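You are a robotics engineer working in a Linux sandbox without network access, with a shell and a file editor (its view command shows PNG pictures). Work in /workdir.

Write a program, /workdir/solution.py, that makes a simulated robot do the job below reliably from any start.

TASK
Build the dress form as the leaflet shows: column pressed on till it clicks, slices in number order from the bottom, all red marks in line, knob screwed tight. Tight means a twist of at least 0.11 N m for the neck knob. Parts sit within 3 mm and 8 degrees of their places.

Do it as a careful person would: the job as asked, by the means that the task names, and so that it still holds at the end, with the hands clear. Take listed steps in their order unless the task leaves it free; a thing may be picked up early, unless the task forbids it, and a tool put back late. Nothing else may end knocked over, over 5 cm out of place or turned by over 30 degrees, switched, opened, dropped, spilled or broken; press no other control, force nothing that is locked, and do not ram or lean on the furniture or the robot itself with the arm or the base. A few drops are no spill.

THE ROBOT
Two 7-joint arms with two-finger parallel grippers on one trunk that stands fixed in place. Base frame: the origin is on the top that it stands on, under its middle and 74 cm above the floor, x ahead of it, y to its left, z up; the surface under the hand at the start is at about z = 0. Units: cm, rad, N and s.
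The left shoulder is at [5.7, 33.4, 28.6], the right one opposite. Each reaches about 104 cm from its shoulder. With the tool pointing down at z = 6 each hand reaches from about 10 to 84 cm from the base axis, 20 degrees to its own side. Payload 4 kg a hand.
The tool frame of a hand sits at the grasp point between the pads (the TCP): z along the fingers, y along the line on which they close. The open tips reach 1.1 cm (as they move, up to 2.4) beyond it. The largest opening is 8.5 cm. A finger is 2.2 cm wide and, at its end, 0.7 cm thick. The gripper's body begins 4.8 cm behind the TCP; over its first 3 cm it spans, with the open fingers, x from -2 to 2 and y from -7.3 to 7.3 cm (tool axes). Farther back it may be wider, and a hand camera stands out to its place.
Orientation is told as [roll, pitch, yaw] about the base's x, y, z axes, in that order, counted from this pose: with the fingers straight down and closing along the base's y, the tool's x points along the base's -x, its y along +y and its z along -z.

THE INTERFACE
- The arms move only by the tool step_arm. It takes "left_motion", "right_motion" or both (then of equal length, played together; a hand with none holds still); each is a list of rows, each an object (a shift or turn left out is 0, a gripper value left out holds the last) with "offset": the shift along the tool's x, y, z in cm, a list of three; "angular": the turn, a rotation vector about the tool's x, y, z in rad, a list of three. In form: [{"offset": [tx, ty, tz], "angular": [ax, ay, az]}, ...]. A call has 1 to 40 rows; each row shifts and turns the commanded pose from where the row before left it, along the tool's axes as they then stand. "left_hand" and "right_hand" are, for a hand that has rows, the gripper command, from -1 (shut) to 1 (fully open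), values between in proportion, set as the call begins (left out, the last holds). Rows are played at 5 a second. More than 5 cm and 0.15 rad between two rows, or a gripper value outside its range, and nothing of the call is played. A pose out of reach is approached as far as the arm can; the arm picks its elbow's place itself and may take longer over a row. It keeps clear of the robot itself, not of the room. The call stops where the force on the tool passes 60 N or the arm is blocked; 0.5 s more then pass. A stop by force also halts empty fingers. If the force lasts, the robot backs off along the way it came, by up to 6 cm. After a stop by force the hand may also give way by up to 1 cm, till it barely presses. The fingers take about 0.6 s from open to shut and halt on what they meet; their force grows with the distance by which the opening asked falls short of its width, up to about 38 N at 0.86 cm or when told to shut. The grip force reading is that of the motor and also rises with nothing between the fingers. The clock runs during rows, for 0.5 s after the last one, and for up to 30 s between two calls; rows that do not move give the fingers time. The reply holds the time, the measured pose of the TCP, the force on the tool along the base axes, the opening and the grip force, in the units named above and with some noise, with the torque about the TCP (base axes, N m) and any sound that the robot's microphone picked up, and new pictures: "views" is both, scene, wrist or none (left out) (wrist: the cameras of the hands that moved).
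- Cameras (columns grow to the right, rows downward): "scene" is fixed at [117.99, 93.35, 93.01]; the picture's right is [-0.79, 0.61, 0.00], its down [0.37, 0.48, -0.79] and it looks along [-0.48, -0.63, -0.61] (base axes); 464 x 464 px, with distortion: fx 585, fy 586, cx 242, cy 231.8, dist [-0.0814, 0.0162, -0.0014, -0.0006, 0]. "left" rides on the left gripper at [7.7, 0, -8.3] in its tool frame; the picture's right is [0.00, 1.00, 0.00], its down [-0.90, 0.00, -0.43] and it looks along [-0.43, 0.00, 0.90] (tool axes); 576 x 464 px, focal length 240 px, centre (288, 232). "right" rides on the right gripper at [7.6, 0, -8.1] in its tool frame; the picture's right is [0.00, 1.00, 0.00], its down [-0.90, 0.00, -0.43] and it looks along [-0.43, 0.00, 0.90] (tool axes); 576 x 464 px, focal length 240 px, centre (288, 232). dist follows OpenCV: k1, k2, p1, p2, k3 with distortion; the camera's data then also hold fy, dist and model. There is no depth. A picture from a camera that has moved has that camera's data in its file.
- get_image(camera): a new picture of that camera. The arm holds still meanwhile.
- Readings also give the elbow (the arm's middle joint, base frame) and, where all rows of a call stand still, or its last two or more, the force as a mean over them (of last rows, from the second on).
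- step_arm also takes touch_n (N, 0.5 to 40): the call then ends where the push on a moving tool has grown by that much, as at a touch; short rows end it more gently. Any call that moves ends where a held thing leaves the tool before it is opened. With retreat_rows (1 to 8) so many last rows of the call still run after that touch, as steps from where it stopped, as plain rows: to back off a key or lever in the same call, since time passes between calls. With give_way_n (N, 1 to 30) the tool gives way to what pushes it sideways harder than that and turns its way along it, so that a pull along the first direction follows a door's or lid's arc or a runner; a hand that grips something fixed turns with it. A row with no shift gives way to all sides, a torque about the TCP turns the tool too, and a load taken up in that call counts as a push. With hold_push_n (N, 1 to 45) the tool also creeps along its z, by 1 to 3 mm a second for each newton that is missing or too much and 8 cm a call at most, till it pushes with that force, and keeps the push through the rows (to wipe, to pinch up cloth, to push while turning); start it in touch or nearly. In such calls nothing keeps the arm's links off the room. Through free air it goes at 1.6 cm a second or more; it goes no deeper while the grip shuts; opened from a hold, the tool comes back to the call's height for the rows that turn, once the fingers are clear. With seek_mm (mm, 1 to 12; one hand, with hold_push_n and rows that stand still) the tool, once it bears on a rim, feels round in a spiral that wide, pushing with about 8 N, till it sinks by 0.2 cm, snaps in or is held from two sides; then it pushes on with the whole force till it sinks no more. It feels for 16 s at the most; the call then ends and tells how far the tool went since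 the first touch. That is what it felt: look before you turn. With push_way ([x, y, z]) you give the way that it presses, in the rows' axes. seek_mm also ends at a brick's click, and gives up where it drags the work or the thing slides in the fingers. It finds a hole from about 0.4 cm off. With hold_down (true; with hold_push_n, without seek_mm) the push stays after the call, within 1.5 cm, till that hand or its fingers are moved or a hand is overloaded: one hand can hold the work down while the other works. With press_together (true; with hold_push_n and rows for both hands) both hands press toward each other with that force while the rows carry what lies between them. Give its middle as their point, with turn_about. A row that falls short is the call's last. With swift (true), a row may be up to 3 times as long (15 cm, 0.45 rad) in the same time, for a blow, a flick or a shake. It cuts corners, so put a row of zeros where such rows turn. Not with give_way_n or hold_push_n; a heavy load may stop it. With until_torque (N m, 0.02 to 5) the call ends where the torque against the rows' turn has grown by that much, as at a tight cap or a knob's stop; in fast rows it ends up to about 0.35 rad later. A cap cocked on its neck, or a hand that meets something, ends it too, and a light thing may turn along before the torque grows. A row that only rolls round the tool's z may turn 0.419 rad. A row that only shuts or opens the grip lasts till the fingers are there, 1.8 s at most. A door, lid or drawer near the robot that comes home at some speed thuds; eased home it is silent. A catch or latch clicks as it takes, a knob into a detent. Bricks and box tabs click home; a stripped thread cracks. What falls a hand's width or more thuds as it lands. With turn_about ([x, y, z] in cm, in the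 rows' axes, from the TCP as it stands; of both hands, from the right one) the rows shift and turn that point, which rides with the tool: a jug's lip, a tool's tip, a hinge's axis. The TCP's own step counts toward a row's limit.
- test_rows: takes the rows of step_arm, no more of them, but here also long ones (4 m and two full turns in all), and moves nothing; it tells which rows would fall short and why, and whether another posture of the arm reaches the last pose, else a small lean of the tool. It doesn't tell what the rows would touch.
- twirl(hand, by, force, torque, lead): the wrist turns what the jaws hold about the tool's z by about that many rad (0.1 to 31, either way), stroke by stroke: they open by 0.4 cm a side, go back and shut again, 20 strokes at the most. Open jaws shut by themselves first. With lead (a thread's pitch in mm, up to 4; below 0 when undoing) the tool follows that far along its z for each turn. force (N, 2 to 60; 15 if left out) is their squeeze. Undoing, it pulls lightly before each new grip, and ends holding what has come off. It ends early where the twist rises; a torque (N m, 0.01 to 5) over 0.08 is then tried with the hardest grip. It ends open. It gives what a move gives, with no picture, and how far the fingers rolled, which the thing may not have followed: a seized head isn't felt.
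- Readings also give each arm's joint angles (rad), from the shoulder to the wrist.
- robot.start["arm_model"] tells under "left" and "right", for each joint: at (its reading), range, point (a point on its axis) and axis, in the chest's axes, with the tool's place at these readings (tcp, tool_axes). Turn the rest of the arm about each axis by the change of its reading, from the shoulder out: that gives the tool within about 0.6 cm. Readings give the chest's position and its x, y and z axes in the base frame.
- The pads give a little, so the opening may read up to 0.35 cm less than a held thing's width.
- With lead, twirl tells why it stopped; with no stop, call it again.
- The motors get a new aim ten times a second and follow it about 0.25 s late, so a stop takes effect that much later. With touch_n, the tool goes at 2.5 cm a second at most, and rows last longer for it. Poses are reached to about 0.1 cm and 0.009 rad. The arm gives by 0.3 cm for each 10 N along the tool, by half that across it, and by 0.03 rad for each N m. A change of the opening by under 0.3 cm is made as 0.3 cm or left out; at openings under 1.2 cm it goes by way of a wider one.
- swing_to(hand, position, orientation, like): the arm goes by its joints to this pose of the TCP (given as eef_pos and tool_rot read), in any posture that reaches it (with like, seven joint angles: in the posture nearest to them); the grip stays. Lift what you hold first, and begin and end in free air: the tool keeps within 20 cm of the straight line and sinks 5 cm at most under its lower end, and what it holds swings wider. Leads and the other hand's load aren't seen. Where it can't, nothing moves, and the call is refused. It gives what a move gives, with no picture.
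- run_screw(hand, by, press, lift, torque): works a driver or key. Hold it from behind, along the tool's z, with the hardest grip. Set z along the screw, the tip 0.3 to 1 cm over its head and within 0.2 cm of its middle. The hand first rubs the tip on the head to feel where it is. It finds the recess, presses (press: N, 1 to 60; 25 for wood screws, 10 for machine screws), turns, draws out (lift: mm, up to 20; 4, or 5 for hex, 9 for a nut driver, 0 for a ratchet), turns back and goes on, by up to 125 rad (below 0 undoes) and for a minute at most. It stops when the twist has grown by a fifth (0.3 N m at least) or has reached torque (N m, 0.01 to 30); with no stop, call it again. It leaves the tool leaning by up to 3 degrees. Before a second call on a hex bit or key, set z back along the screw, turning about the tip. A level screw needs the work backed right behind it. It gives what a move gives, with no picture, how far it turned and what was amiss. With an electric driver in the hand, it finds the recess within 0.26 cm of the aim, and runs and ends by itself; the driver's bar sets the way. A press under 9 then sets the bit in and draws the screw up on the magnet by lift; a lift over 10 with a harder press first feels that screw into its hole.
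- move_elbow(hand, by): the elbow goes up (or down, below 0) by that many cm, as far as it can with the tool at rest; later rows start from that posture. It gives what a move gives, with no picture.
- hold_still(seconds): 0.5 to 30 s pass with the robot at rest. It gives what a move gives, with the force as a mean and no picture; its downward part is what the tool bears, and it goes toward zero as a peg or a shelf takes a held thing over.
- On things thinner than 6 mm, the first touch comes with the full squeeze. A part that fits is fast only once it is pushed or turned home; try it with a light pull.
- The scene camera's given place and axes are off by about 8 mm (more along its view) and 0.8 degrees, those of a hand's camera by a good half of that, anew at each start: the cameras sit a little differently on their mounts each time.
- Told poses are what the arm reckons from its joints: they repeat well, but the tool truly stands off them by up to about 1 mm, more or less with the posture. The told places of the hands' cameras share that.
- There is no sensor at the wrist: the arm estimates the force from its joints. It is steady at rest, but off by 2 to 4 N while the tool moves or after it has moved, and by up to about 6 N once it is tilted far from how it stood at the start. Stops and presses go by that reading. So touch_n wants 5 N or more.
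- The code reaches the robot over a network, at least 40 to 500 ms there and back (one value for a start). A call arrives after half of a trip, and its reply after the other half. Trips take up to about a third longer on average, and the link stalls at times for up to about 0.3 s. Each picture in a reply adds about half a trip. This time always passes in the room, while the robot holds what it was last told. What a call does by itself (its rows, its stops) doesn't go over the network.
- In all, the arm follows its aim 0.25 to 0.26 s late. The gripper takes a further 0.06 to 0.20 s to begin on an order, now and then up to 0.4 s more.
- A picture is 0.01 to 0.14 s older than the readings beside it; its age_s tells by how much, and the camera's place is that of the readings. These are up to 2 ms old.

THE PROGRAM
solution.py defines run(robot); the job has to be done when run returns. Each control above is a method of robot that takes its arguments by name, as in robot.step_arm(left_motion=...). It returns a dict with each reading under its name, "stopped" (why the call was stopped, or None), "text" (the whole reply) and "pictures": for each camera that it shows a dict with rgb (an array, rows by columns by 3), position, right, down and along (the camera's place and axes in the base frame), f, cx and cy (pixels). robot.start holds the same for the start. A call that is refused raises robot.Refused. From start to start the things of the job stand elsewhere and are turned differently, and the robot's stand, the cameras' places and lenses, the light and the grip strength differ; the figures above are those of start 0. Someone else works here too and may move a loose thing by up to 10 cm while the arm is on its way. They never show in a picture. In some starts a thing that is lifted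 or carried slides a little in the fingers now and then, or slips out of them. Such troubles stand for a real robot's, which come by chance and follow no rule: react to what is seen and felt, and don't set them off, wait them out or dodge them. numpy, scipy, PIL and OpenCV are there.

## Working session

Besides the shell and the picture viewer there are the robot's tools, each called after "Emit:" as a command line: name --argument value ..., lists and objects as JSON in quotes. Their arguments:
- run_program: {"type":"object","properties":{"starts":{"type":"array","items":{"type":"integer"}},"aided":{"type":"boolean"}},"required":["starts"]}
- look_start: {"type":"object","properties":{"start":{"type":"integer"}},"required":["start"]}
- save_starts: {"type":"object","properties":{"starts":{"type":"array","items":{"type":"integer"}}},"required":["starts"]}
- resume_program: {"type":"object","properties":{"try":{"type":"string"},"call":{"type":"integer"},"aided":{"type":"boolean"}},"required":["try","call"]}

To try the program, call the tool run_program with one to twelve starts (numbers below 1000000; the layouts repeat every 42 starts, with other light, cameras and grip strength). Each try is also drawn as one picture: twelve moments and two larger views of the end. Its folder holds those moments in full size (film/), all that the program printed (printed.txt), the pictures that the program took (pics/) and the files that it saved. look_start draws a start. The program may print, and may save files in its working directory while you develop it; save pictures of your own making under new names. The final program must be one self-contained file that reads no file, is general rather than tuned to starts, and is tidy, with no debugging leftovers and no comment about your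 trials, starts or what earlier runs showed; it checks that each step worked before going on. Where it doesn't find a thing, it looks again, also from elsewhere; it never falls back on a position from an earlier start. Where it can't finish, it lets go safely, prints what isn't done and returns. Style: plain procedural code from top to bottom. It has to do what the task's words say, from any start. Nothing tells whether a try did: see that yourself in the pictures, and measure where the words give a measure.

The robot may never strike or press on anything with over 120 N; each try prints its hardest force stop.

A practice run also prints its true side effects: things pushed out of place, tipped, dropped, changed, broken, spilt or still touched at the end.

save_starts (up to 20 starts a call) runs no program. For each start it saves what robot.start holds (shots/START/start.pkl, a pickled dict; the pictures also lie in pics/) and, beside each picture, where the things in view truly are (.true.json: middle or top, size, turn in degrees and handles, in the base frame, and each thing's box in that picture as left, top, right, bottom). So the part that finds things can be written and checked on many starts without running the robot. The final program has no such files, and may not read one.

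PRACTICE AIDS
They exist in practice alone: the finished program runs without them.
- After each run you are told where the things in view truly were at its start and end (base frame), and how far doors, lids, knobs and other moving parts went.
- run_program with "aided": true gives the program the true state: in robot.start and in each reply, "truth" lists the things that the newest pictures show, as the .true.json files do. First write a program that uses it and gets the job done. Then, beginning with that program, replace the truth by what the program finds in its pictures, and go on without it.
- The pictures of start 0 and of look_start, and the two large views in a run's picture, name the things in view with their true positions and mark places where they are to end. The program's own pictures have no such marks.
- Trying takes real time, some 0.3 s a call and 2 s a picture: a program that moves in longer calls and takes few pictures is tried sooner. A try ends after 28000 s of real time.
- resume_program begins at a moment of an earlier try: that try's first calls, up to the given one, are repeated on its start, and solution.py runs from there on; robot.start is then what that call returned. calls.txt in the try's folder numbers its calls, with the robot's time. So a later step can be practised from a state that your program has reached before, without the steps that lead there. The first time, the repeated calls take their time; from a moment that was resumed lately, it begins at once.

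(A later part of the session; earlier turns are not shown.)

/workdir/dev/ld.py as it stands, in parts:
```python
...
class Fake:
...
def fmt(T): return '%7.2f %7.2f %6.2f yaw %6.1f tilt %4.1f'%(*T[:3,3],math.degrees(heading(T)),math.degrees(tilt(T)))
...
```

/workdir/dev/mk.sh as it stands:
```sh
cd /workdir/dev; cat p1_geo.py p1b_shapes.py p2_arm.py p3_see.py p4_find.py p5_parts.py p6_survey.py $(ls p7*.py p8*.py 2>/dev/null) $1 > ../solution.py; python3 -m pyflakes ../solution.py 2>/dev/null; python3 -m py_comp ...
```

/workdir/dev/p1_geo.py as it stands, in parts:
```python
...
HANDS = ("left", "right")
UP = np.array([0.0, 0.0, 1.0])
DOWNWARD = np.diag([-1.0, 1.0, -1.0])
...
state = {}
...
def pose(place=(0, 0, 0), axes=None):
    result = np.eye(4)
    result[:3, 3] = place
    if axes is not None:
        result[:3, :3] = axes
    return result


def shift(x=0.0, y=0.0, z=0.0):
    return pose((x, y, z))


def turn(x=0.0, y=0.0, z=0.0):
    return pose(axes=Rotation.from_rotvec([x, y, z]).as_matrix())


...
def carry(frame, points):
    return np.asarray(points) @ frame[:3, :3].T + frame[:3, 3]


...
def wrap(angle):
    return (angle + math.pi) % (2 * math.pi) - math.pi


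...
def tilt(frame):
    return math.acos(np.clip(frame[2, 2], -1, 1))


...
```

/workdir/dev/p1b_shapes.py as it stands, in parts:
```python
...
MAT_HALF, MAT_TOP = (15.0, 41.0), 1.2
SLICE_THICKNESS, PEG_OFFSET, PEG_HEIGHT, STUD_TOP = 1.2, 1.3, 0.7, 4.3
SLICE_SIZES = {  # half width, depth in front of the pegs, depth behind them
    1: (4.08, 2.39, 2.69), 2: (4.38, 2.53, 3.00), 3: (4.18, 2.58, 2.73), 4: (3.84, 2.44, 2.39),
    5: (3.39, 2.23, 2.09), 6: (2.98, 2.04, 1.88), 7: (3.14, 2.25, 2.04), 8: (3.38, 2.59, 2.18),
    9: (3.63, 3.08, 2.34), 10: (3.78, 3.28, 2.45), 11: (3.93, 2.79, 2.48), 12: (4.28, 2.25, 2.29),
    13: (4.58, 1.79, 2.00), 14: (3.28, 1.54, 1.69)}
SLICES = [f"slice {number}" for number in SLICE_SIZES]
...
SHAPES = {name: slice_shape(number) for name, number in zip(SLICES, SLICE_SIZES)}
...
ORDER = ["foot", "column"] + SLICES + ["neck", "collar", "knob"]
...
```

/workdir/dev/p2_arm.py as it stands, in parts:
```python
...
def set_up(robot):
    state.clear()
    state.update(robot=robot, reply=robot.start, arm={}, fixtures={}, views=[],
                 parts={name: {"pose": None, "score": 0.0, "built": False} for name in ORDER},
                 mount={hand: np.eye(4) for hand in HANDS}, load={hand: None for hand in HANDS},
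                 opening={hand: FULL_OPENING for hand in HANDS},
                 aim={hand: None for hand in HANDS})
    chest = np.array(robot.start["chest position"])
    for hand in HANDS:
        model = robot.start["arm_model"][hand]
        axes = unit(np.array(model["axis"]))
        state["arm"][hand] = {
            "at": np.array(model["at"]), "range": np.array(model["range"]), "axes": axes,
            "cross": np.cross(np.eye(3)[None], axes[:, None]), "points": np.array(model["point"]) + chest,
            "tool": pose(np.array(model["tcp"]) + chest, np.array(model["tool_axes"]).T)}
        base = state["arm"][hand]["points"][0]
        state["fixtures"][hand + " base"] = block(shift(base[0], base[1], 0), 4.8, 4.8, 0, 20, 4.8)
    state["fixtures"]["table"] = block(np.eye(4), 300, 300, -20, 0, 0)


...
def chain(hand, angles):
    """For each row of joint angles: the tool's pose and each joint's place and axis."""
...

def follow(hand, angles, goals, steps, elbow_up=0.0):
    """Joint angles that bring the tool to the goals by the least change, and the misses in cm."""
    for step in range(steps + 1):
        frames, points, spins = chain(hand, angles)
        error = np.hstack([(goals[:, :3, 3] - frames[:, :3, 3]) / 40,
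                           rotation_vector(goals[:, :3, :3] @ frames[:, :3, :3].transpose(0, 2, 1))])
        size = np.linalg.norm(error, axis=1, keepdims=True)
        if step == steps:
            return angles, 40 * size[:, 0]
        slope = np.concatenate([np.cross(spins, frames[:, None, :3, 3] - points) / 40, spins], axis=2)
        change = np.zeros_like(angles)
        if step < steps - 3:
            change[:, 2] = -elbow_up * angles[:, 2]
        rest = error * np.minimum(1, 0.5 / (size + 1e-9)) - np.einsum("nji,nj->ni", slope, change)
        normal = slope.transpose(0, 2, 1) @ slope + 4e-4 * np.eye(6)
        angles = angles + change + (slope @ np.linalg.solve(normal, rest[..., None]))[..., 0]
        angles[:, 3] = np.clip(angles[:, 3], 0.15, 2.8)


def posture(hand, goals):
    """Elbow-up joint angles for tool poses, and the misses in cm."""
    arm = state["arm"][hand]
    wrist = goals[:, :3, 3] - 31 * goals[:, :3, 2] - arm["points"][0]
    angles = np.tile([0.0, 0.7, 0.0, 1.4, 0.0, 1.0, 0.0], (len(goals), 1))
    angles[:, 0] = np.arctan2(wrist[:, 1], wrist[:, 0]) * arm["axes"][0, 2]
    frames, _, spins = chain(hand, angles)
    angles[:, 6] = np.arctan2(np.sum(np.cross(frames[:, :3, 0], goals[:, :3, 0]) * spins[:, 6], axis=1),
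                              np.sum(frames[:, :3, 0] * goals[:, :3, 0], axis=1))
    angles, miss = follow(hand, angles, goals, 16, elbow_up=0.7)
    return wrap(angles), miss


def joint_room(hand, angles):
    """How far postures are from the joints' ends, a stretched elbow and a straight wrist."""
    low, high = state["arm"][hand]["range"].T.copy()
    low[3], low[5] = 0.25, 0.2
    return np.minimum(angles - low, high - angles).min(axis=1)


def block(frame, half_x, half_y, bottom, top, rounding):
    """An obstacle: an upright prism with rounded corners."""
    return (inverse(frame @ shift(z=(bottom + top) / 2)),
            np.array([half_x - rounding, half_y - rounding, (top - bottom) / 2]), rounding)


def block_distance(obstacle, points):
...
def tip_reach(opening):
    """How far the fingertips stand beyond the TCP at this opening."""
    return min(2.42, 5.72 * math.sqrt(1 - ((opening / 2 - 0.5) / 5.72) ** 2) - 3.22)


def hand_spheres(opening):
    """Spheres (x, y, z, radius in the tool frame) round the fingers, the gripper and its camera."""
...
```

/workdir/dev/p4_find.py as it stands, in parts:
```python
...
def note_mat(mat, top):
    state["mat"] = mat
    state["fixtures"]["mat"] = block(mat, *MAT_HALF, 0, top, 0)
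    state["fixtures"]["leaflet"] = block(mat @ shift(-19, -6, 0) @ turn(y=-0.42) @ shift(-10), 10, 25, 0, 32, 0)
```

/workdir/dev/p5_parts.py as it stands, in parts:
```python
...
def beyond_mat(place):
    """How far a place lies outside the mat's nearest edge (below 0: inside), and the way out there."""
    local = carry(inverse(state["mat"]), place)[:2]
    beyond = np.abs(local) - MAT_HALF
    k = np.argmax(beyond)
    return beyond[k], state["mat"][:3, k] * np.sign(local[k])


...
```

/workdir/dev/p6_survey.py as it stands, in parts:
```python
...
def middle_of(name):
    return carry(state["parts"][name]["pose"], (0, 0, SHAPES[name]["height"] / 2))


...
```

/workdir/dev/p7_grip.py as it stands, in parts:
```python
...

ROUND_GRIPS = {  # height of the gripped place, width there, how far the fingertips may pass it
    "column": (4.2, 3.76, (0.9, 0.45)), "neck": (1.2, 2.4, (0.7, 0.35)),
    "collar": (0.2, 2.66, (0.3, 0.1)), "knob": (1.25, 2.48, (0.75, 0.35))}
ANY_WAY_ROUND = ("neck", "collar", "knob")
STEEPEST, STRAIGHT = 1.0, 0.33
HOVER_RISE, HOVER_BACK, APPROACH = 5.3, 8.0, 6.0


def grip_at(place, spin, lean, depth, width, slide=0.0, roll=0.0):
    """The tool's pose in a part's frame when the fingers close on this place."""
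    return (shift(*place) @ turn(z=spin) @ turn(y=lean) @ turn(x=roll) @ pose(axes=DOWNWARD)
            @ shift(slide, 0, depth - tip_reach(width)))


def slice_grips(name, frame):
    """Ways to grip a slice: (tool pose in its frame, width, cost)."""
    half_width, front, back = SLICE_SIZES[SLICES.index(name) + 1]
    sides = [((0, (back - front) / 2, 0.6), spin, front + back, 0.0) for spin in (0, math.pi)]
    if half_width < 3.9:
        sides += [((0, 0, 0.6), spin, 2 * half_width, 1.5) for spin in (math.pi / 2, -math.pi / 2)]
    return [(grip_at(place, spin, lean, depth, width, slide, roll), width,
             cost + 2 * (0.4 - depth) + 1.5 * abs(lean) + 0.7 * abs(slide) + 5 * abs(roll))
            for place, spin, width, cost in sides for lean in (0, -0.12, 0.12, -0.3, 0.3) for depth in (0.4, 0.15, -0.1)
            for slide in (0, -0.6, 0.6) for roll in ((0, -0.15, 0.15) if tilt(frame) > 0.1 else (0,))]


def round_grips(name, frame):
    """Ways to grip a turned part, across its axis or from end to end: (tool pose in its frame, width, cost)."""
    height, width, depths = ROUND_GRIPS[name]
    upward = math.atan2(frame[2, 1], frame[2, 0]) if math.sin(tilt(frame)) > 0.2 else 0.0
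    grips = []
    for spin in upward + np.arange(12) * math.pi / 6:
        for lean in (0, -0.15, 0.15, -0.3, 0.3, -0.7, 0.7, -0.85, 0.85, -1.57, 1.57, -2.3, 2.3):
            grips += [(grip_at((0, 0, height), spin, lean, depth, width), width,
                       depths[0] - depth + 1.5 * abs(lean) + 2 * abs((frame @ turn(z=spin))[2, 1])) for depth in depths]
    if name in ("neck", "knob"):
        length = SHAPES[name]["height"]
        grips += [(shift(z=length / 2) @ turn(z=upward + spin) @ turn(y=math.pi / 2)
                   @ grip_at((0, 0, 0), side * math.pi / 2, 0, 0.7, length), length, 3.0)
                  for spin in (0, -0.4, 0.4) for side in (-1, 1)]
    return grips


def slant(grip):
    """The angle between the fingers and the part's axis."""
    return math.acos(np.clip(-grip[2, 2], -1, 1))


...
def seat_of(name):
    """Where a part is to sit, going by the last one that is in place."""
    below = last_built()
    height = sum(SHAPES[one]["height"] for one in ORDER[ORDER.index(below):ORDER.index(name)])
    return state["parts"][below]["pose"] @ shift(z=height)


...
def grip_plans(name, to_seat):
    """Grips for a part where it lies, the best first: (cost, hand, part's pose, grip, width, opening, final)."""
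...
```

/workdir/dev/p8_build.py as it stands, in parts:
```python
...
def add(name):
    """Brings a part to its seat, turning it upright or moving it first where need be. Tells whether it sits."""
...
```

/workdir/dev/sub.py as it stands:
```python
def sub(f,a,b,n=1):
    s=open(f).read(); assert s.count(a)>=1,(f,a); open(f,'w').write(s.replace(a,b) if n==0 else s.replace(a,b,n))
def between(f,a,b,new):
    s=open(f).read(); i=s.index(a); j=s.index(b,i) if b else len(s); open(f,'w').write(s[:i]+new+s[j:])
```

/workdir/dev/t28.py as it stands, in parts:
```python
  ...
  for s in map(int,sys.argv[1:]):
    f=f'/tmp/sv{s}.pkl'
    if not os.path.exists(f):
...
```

```bash
cd /workdir/dev; python3 - <<'EOF'
from sub import *
between('p7_grip.py','def slice_grips','def round_grips','''def slice_grips(name, frame):
    """Ways to grip a slice: (tool pose in its frame, width, cost)."""
    half_width, front, back = SLICE_SIZES[SLICES.index(name) + 1]
    sides = [((0, (back - front) / 2, 0.6), spin, front + back, 0.0) for spin in (0, math.pi)]
    if half_width < 3.9:
        sides += [((0, 0, 0.6), spin, 2 * half_width, 1.2) for spin in (math.pi / 2, -math.pi / 2)]
    return [(grip_at(place, spin, lean, depth, width, slide), width,
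             cost + 3 * (0.4 - depth) + 1.5 * abs(lean) + 0.7 * abs(slide))
            for place, spin, width, cost in sides for lean in (0, -0.12, 0.12, -0.3, 0.3)
            for depth in (0.4, 0.25, 0.1, -0.05) for slide in (0, -0.6, 0.6)]


''')
sub('p7_grip.py','slide=0.0, roll=0.0','slide=0.0')
sub('p7_grip.py',' @ turn(x=roll)','')
EOF
cat > t29.py <<'EOF'
__name__='x'
exec(open('t28.py').read())
def load(s,upto=None):
    start,st=pickle.load(open(f'/tmp/sv{s}.pkl','rb')); set_up(Fake(start)); state.update(st); note_mat(st['mat'],MAT_TOP)
    for n in ORDER[1:ORDER.index(upto)]:
        state['parts'][n].update(pose=seat_of(n),built=True)
def why(s,n):
    load(s,n); f=state['parts'][n]['pose']; print('==',s,n,fmt(f),'beyond',round(beyond_mat(middle_of(n))[0],2),'axis',f[:3,2].round(2),'out',beyond_mat(middle_of(n))[1].round(2), len(grip_plans(n,True)))
    opts=[o for o in (slice_grips if n in SLICES else round_grips)(n,f) if slant(f@o[0])<STEEPEST]
    G=np.array([f@o[0] for o in opts]); W=[o[1] for o in opts]
    obs={k:[v] for k,v in state['fixtures'].items()}|{k:[block(p['pose'],*b) for b in SHAPES[k]['blocks']] for k,p in state['parts'].items() if p['pose'] is not None and k!=n}
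    res=[]
    for g,w,o in zip(G,W,opts):
        sp=np.vstack([hand_spheres(w),hand_spheres(w+.65)]); P=carry(g,sp[:,:3])
        d={k:min((block_distance(b,P)-sp[:,3]).min() for b in v) for k,v in obs.items()}
        k=min(d,key=d.get); res.append((d[k],k,w,slant(o[0]),slant(g),o[2]))
    ok={h:(lambda a,m:(m,joint_room(h,a)))(*posture(h,G)) for h in HANDS}
    for i in np.argsort([-r[0] for r in res])[:3]: print('  best gap',np.round(res[i][0],2),res[i][1],np.round(res[i][2:],2),[(h[0],round(ok[h][0][i],2),round(ok[h][1][i],2)) for h in HANDS])
    reach=np.array([any(ok[h][0][i]<.15 and ok[h][1][i]>.06 for h in HANDS) for i in range(len(G))]); print('  reachable',reach.sum(),'of',len(G))
    for i in [i for i in np.argsort([-r[0] for r in res]) if reach[i]][:2]: print('  best reachable',np.round(res[i][0],2),res[i][1],np.round(res[i][2:],2))
for a in sys.argv[1:]:
    s,n=a.split(':'); why(int(s),n if not n.isdigit() else 'slice '+n)
EOF
OMP_NUM_THREADS=1 python3 t29.py 1:6 1:neck 4:8 9:neck 12:3 18:8 18:knob 0:column 13:column 15:column 16:12 2>&1 | sed 's/np.float64//g'
```

```text
== 1 slice 6   17.33   38.14   0.77 yaw  135.4 tilt 14.6 beyond 1.84 axis [-0.17  0.18  0.97] out [-0.71  0.71 -0.  ] 0
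  best gap 0.77 mat [3.92 0.3  0.05 1.8 ] [('l', (4.84), (-0.4)), ('r', (0.0), (0.19))]
  best gap 0.77 mat [3.92 0.3  0.05 1.8 ] [('l', (4.84), (-0.4)), ('r', (0.0), (0.19))]
  best gap 0.75 mat [3.92 0.3  0.05 1.35] [('l', (5.01), (-0.42)), ('r', (0.0), (0.19))]
  reachable 48 of 240
  best reachable 0.77 mat [3.92 0.3  0.05 1.8 ]
  best reachable 0.77 mat [3.92 0.3  0.05 1.8 ]
== 1 neck   81.13  -19.19   1.23 yaw   -7.9 tilt 91.7 beyond 0.97 axis [-0.69  0.73 -0.03] out [ 0.71 -0.71  0.  ] 0
  best gap 0.24 table [2.4 2.3 0.7 3.8] [('l', (63.5), (-2.63)), ('r', (135.61), (-2.71))]
  best gap 0.24 table [2.4 2.3 0.7 3.8] [('l', (63.41), (-2.63)), ('r', (134.5), (-2.71))]
  best gap -0.03 table [2.4  2.3  0.7  3.45] [('l', (70.87), (-2.78)), ('r', (107.44), (-2.63))]
  reachable 14 of 46
  best reachable -0.59 mat [2.4  0.85 0.75 1.63]
  best reachable -0.59 mat [2.4  0.85 0.75 1.63]
== 4 slice 8   83.87  -14.18   1.07 yaw -141.6 tilt 18.6 beyond 0.45 axis [0.22 0.23 0.95] out [ 0.71  0.71 -0.  ] 0
  best gap 0.68 mat [4.77 0.12 0.44 1.95] [('l', (39.01), (-2.19)), ('r', (98.64), (-2.57))]
  best gap 0.68 mat [4.77 0.12 0.44 1.95] [('l', (37.17), (-2.19)), ('r', (98.72), (-2.57))]
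  best gap 0.67 mat [4.77 0.12 0.44 1.95] [('l', (86.0), (-1.78)), ('r', (82.77), (-2.97))]
  reachable 0 of 240
== 9 neck   71.92   -0.68   1.18 yaw   61.6 tilt 88.0 beyond 2.44 axis [0.64 0.77 0.03] out [ 0.71  0.71 -0.  ] 0
  best gap 0.84 table [2.4  1.57 0.03 2.7 ] [('l', (14.33), (-0.1)), ('r', (6.5), (-0.1))]
  best gap 0.84 table [2.4  1.57 0.03 2.71] [('l', (14.23), (-0.1)), ('r', (6.38), (-0.1))]
  best gap 0.49 table [2.4  1.57 0.03 2.36] [('l', (13.95), (-0.1)), ('r', (6.28), (-0.1))]
  reachable 22 of 54
  best reachable 0.24 table [2.4  2.3  0.76 3.8 ]
  best reachable 0.24 table [2.4  2.3  0.76 3.8 ]
== 12 slice 3   76.83   -7.87   1.20 yaw  -59.6 tilt  0.0 beyond -0.23 axis [ 0. -0.  1.] out [0.71 0.71 0.  ] 0
  best gap 0.65 mat [5.31 0.   0.   1.77] [('l', (116.36), (-3.24)), ('r', (125.56), (-0.27))]
  best gap 0.65 mat [5.31 0.   0.   1.77] [('l', (120.81), (-3.01)), ('r', (128.86), (-0.27))]
  best gap 0.65 mat [5.31 0.   0.   1.35] [('l', (90.14), (-0.61)), ('r', (104.37), (-0.36))]
  reachable 0 of 120
== 18 slice 8   84.78  -20.04   1.15 yaw  -24.2 tilt 20.0 beyond 0.4 axis [ 0.23 -0.25  0.94] out [ 0.71 -0.71 -0.  ] 0
  best gap 0.79 mat [4.77 0.3  0.13 2.22] [('l', (115.21), (-3.08)), ('r', (69.94), (0.34))]
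  best gap 0.79 mat [4.77 0.3  0.13 2.22] [('l', (123.01), (-0.84)), ('r', (67.67), (0.21))]
  best gap 0.79 mat [4.77 0.12 0.24 1.95] [('l', (105.23), (0.11)), ('r', (66.63), (-1.59))]
  reachable 0 of 240
== 18 knob   18.26   31.55  -0.00 yaw  -34.5 tilt  0.2 beyond 1.34 axis [-0. -0.  1.] out [-0.71  0.71  0.  ] 0
  best gap -0.06 mat [2.48 0.3  0.3  0.86] [('l', (0.0), (-0.08)), ('r', (0.0), (0.73))]
  best gap -0.06 mat [2.48 0.3  0.3  0.86] [('l', (0.0), (-0.08)), ('r', (0.0), (0.73))]
  best gap -0.08 mat [2.48 0.15 0.15 0.63] [('l', (0.0), (-0.22)), ('r', (0.0), (0.79))]
  reachable 148 of 216
  best reachable -0.06 mat [2.48 0.3  0.3  0.86]
  best reachable -0.06 mat [2.48 0.3  0.3  0.86]
== 0 column   39.93   11.06   2.59 yaw   20.7 tilt 82.6 beyond -6.56 axis [0.23 0.96 0.13] out [-1. -0.  0.] 8
  best gap 1.35 mat [3.76 1.57 0.13 2.81] [('l', (0.0), (0.39)), ('r', (0.0), (0.54))]
  best gap 1.35 mat [3.76 1.57 0.13 2.8 ] [('l', (0.0), (0.39)), ('r', (0.0), (0.39))]
  best gap 0.97 mat [3.76 0.85 0.59 1.73] [('l', (0.0), (0.48)), ('r', (94.57), (-0.42))]
  reachable 42 of 48
  best reachable 1.35 mat [3.76 1.57 0.13 2.81]
  best reachable 1.35 mat [3.76 1.57 0.13 2.8 ]
== 13 column   59.23    7.48   2.60 yaw -159.6 tilt 82.5 beyond -3.01 axis [ 0.78 -0.61  0.13] out [ 1. -0. -0.] 8
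  best gap 1.36 mat [3.76 1.57 0.13 2.8 ] [('l', (0.0), (0.15)), ('r', (0.0), (0.59))]
  best gap 1.36 mat [3.76 1.57 0.13 2.8 ] [('l', (0.0), (0.62)), ('r', (0.0), (0.59))]
  best gap 0.98 mat [3.76 0.85 0.59 1.72] [('l', (89.65), (-1.76)), ('r', (102.16), (-3.24))]
  reachable 26 of 48
  best reachable 1.36 mat [3.76 1.57 0.13 2.8 ]
  best reachable 1.36 mat [3.76 1.57 0.13 2.8 ]
== 15 column   64.41    6.83   2.55 yaw  -92.4 tilt 81.7 beyond -2.89 axis [ 0.81 -0.57  0.14] out [ 1.   -0.01 -0.  ] 6
  best gap 1.36 mat [3.76 1.57 0.14 2.81] [('l', (0.0), (0.73)), ('r', (0.0), (0.29))]
  best gap 1.36 mat [3.76 1.57 0.14 2.8 ] [('l', (0.0), (0.13)), ('r', (0.0), (0.29))]
  best gap 1.0 mat [3.76 0.85 0.58 1.72] [('l', (105.75), (-0.26)), ('r', (83.49), (-0.1))]
  reachable 22 of 48
  best reachable 1.36 mat [3.76 1.57 0.14 2.81]
  best reachable 1.36 mat [3.76 1.57 0.14 2.8 ]
== 16 slice 12   64.11    4.07   1.20 yaw  -82.9 tilt 27.5 beyond 0.33 axis [0.46 0.01 0.89] out [ 1.  0. -0.] 0
  best gap 0.33 table [4.54 0.12 0.48 1.95] [('l', (98.49), (-0.27)), ('r', (128.15), (-2.43))]
  best gap 0.33 table [4.54 0.12 0.48 1.95] [('l', (96.0), (-0.27)), ('r', (132.69), (-2.47))]
  best gap 0.33 table [4.54 0.   0.48 1.77] [('l', (41.72), (-2.95)), ('r', (27.06), (-2.68))]
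  reachable 0 of 120
```

```bash
cd /workdir/dev; python3 - <<'EOF'
from sub import *
between('p2_arm.py','def posture','def joint_room','''def posture(hand, goals):
    """Elbow-up joint angles for tool poses, and the misses in cm."""
    angles = np.zeros((len(goals), 7))
    (stretched,), (points,), (spins,) = chain(hand, angles[:1])
    upper, fore, grasp = np.diff(np.r_[points[[1, 3, 5], 2], stretched[2, 3]])
    wrist = goals[:, :3, 3] - grasp * goals[:, :3, 2] - points[1]
    span = np.linalg.norm(wrist, axis=1)
    angles[:, 0] = np.arctan2(wrist[:, 1], wrist[:, 0]) * spins[0, 2]
    angles[:, 3] = np.arccos(np.clip((span ** 2 - upper ** 2 - fore ** 2) / (2 * upper * fore), -0.9, 0.98))
    angles[:, 1] = np.arccos(wrist[:, 2] / span) - np.arctan2(fore * np.sin(angles[:, 3]), upper + fore * np.cos(angles[:, 3]))
    frames, _, spins = chain(hand, angles)
    axes = np.stack([np.cross(spins[:, 5], spins[:, 4]), spins[:, 5], spins[:, 4]], axis=2)
    left = axes.transpose(0, 2, 1) @ goals[:, :3, :3] @ frames[:, :3, :3].transpose(0, 2, 1) @ axes
    angles[:, 4], angles[:, 6] = np.arctan2(left[:, 1, 2], left[:, 0, 2]), np.arctan2(left[:, 2, 1], -left[:, 2, 0])
    angles[:, 5] = np.arccos(np.clip(left[:, 2, 2], -1, 1))
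    angles, miss = follow(hand, angles, goals, 3)
    return wrap(angles), miss


''')
sub('p2_arm.py','def follow(hand, angles, goals, steps, elbow_up=0.0):','def follow(hand, angles, goals, steps):')
between('p2_arm.py','        change = np.zeros_like(angles)','        angles[:, 3] = np.clip','''        normal = slope.transpose(0, 2, 1) @ slope + 4e-4 * np.eye(6)
        pull = error * np.minimum(1, 0.5 / (size + 1e-9))
        angles = angles + (slope @ np.linalg.solve(normal, pull[..., None]))[..., 0]
''')
between('p7_grip.py','ROUND_GRIPS =','def slant','''ROUND_GRIPS = {  # height of the gripped place, width there, how far the fingertips may pass it
    "column": (4.2, 3.76, (0.9, 0.45)), "neck": (1.1, 2.4, (0.65, 0.3)),
    "collar": (0.2, 2.66, (0.3, 0.1)), "knob": (1.15, 2.48, (0.7, 0.3))}
ANY_WAY_ROUND = ("neck", "collar", "knob")
STEEPEST, STRAIGHT = 1.0, 0.33
HOVER_RISE, HOVER_BACK, APPROACH = 5.3, 8.0, 6.0


def grip_at(place, spin, lean, depth, width, slide=0.0):
    """The tool's pose in a part's frame when the fingers close on this place."""
    return (shift(*place) @ turn(z=spin) @ turn(y=lean) @ pose(axes=DOWNWARD)
            @ shift(slide, 0, depth - tip_reach(width)))


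def grips_down_to(place, spin, width, cost):
    """Grips at many leans whose fingers' lowest corner is level with this place and beside it."""
    grips = []
    for lean in (0, -0.12, 0.12, -0.3, 0.3, -0.55, 0.55, -0.8, 0.8):
        for slide in (0, -0.6, 0.6) if lean == 0 else (math.copysign(min(0.8, 2.2 * abs(lean)), lean),):
            depth = -(1.1 - abs(slide)) * math.tan(abs(lean))
            grips.append((grip_at(place, spin, lean, depth, width, slide), width, cost + 1.5 * abs(lean) + 0.4 * abs(slide)))
    return grips


def slice_grips(name, frame):
    """Ways to grip a slice, by its rim or by what stands on it: (tool pose in its frame, width, cost)."""
    half_width, front, back = SLICE_SIZES[SLICES.index(name) + 1]
    grips = []
    for spin in (0, math.pi):
        for height in (0.2, 0.35, 0.5):
            grips += grips_down_to((0, (back - front) / 2, height), spin, front + back, 3 * (height - 0.2))
            if half_width < 3.9:
                grips += grips_down_to((0, 0, height), spin + math.pi / 2, 2 * half_width, 1.0 + 3 * (height - 0.2))
        if name != SLICES[-1]:
            grips += grips_down_to((0, 0, SLICE_THICKNESS + 0.08), spin + math.pi / 2, 2 * PEG_OFFSET + 0.69, 2.0)
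    if name == SLICES[-1]:
        for spin in np.arange(8) * math.pi / 4:
            grips += grips_down_to((0, 0, SLICE_THICKNESS + 0.4), spin, 0.6, 2.5)
    return grips


def round_grips(name, frame):
    """Ways to grip a turned part, across its axis or from end to end: (tool pose in its frame, width, cost)."""
    height, width, depths = ROUND_GRIPS[name]
    standing = math.sin(tilt(frame)) < 0.2
    ahead = frame[:3, :3].T @ (state["mat"][:3, 0] if standing else UP)
    first, grips = math.atan2(ahead[1], ahead[0]), []
    for spin in first + (np.arange(12) * math.pi / 6 if standing else np.add.outer((0, math.pi), (0, -0.3, 0.3)).ravel()):
        skew = abs((frame @ turn(z=spin))[2, 1])
        for lean in np.outer((0, 0.15, 0.3, 0.55, 0.75, 0.9, 1.25, 1.57, 1.9, 2.25, 2.45), (1, -1)).ravel()[1:]:
            if math.cos(STEEPEST) < (frame @ turn(z=spin) @ turn(y=lean))[2, 2]:
                grips += [(grip_at((0, 0, height), spin, lean, depth, width, slide), width,
                           depths[0] - depth + 1.5 * abs(lean) + 3 * skew + 1.5 * abs(slide))
                          for depth in depths for slide in ((0,) if standing and name == "knob" else (0, -0.55, 0.55))]
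    if name in ("neck", "knob") and not standing:
        length = SHAPES[name]["height"]
        grips += [(shift(z=length / 2) @ turn(z=first + spin) @ turn(y=math.pi / 2)
                   @ grip_at((0, 0, 0), side * math.pi / 2, 0, depth, length), length, 4 - depth)
                  for spin in (0, -0.4, 0.4, -0.8, 0.8) for side in (-1, 1) for depth in (0.6, 0.3)]
    return grips


''')
EOF
cat > t30.py <<'EOF'
__name__='x'
exec(open('t28.py').read())
start,st=pickle.load(open(f'/tmp/sv0.pkl','rb')); set_up(Fake(start))
rng=np.random.default_rng(0)
for h in HANDS:
    q=rng.uniform([-1,0,0,.3,-2.5,.2,-3],[1,1.3,0,2.5,2.5,2,3],(500,7))
    G=chain(h,q)[0]; t=time.time(); a,m=posture(h,G); print(h,time.time()-t,(m>.15).mean(),np.percentile(np.abs(a-q).max(1),[50,90,99]))
for lean in (0,.3,.8,-.8):
  for g,w,c in grips_down_to((0,0,.2),0,4,0):
    if abs(math.atan2(-g[0,2],-g[2,2])-lean)<.01: print(lean,carry(g,[[-1.1,0,tip_reach(4)],[1.1,0,tip_reach(4)]]).round(2).tolist())
EOF
OMP_NUM_THREADS=1 python3 t30.py; (OMP_NUM_THREADS=1 python3 t28.py 0 1 2 4 5 9 > /tmp/a.txt 2>&1 &  OMP_NUM_THREADS=1 python3 t28.py 12 13 15 16 18 19 > /tmp/b.txt 2>&1; wait); cat /tmp/a.txt /tmp/b.txt
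```

```text
left 0.020471811294555664 0.0 [0.004 0.011 0.03 ]
right 0.016428470611572266 0.0 [0.004 0.012 0.033]
0 [[1.1, 0.0, 0.2], [-1.1, 0.0, 0.2]]
0 [[1.7, 0.0, 0.2], [-0.5, 0.0, 0.2]]
0 [[0.5, 0.0, 0.2], [-1.7, 0.0, 0.2]]
0.3 [[0.46, 0.0, 0.2], [-1.64, 0.0, 0.85]]
0.8 [[0.43, 0.0, 0.2], [-1.1, 0.0, 1.78]]
-0.8 [[1.1, 0.0, 1.78], [-0.43, 0.0, 0.2]]
0 11s column:9.2l* s0.6 t1.4 q0.82 | slice 6:MISSING | slice 12:MISSING | neck:10.0r* s0.8 t1.6 q0.64 | knob:MISSING
1 12s column:10.1l* s0.8 t1.5 q0.78 | slice 5:9.4r* s0.3 t0.0 q0.90 | slice 6:9.5r* s0.5 t0.3 q0.79 | neck:17.8r* s1.2 t1.6 q0.67
2 15s column:9.7l* s0.9 t1.8 q0.57 | slice 3:9.9l* s0.5 t0.3 q0.82
4 12s column:9.3r* s0.5 t1.5 q0.73 | slice 4:0.7r s0.0 t0.0 q0.54 | slice 8:10.1r* s0.8 t0.3 q0.82 | neck:10.2l* s0.9 t1.5 q0.68
5 15s knob:10.0l* s0.8 t1.6 q0.91
9 12s column:9.2r* s0.5 t1.5 q0.43 | slice 6:11.0r* s0.5 t0.0 q0.87 | neck:10.6r* s0.8 t1.5 q0.62
12 13s column:16.6l* s1.6 t1.8 q0.80 | slice 3:4.1r s0.1 t0.0 q0.91
13 15s column:10.9r* s0.9 t1.4 q0.72
15 12s column:16.8l* s1.6 t1.4 q0.60 | neck:10.1r* s0.8 t1.6 q0.71
16 9s column:9.2l* s0.5 t1.5 q0.52 | slice 12:11.0l* s0.5 t0.5 q0.56 | neck:10.1r* s0.9 t1.5 q0.75 | collar:1.1r s0.0 t0.0 q0.52
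18 11s column:9.7l* s0.6 t1.5 q0.77 | slice 7:3.7l s0.3 t0.5 q0.67 | slice 8:9.9r* s0.8 t0.3 q0.78
19 13s slice 6:MISSING | knob:MISSING
```

```bash
cd /workdir/dev; ls; wc -l p*.py; cat mk.sh; cat e8.py; cat sub.py
```

```text
dv.py
e1.py
e2.py
e3.py
e4.py
e4lib.py
e5.py
e6.py
e7.py
e8.py
ld.py
lib0.py
mk.sh
mont.py
ortho0.py
p1_geo.py
p1b_shapes.py
p2_arm.py
p3_see.py
p4_find.py
p5_parts.py
p6_survey.py
p7_grip.py
p8_build.py
shapefit.py
sub.py
t1.py
t10.py
t11.py
t12.py
t13.py
t14.py
t15.py
t16.py
t17.py
t18.py
t19.py
t2.py
t20.py
t21.py
t22.py
t23.py
t24.py
t25.py
t26.py
t27.py
t28.py
t29.py
t3.py
t30.py
t4.py
t5.py
t6.py
t7.py
t8.py
t9.py
   81 p1_geo.py
  140 p1b_shapes.py
  405 p2_arm.py
  214 p3_see.py
   80 p4_find.py
  247 p5_parts.py
  103 p6_survey.py
  136 p7_grip.py
  212 p8_build.py
 1618 total
cd /workdir/dev; cat p1_geo.py p1b_shapes.py p2_arm.py p3_see.py p4_find.py p5_parts.py p6_survey.py $(ls p7*.py p8*.py 2>/dev/null) $1 > ../solution.py; python3 -m pyflakes ../solution.py 2>/dev/null; python3 -m py_compile ../solution.py


def run(robot):
    import pickle
    set_up(robot)
    try:
        survey()
        for name in ORDER[1:]:
            if not add(name):
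                print("not done", name)
                break
    finally:
        pickle.dump((robot.start, state['views']), open('log.pkl', 'wb'))
def sub(f,a,b,n=1):
    s=open(f).read(); assert s.count(a)>=1,(f,a); open(f,'w').write(s.replace(a,b) if n==0 else s.replace(a,b,n))
def between(f,a,b,new):
    s=open(f).read(); i=s.index(a); j=s.index(b,i) if b else len(s); open(f,'w').write(s[:i]+new+s[j:])
```

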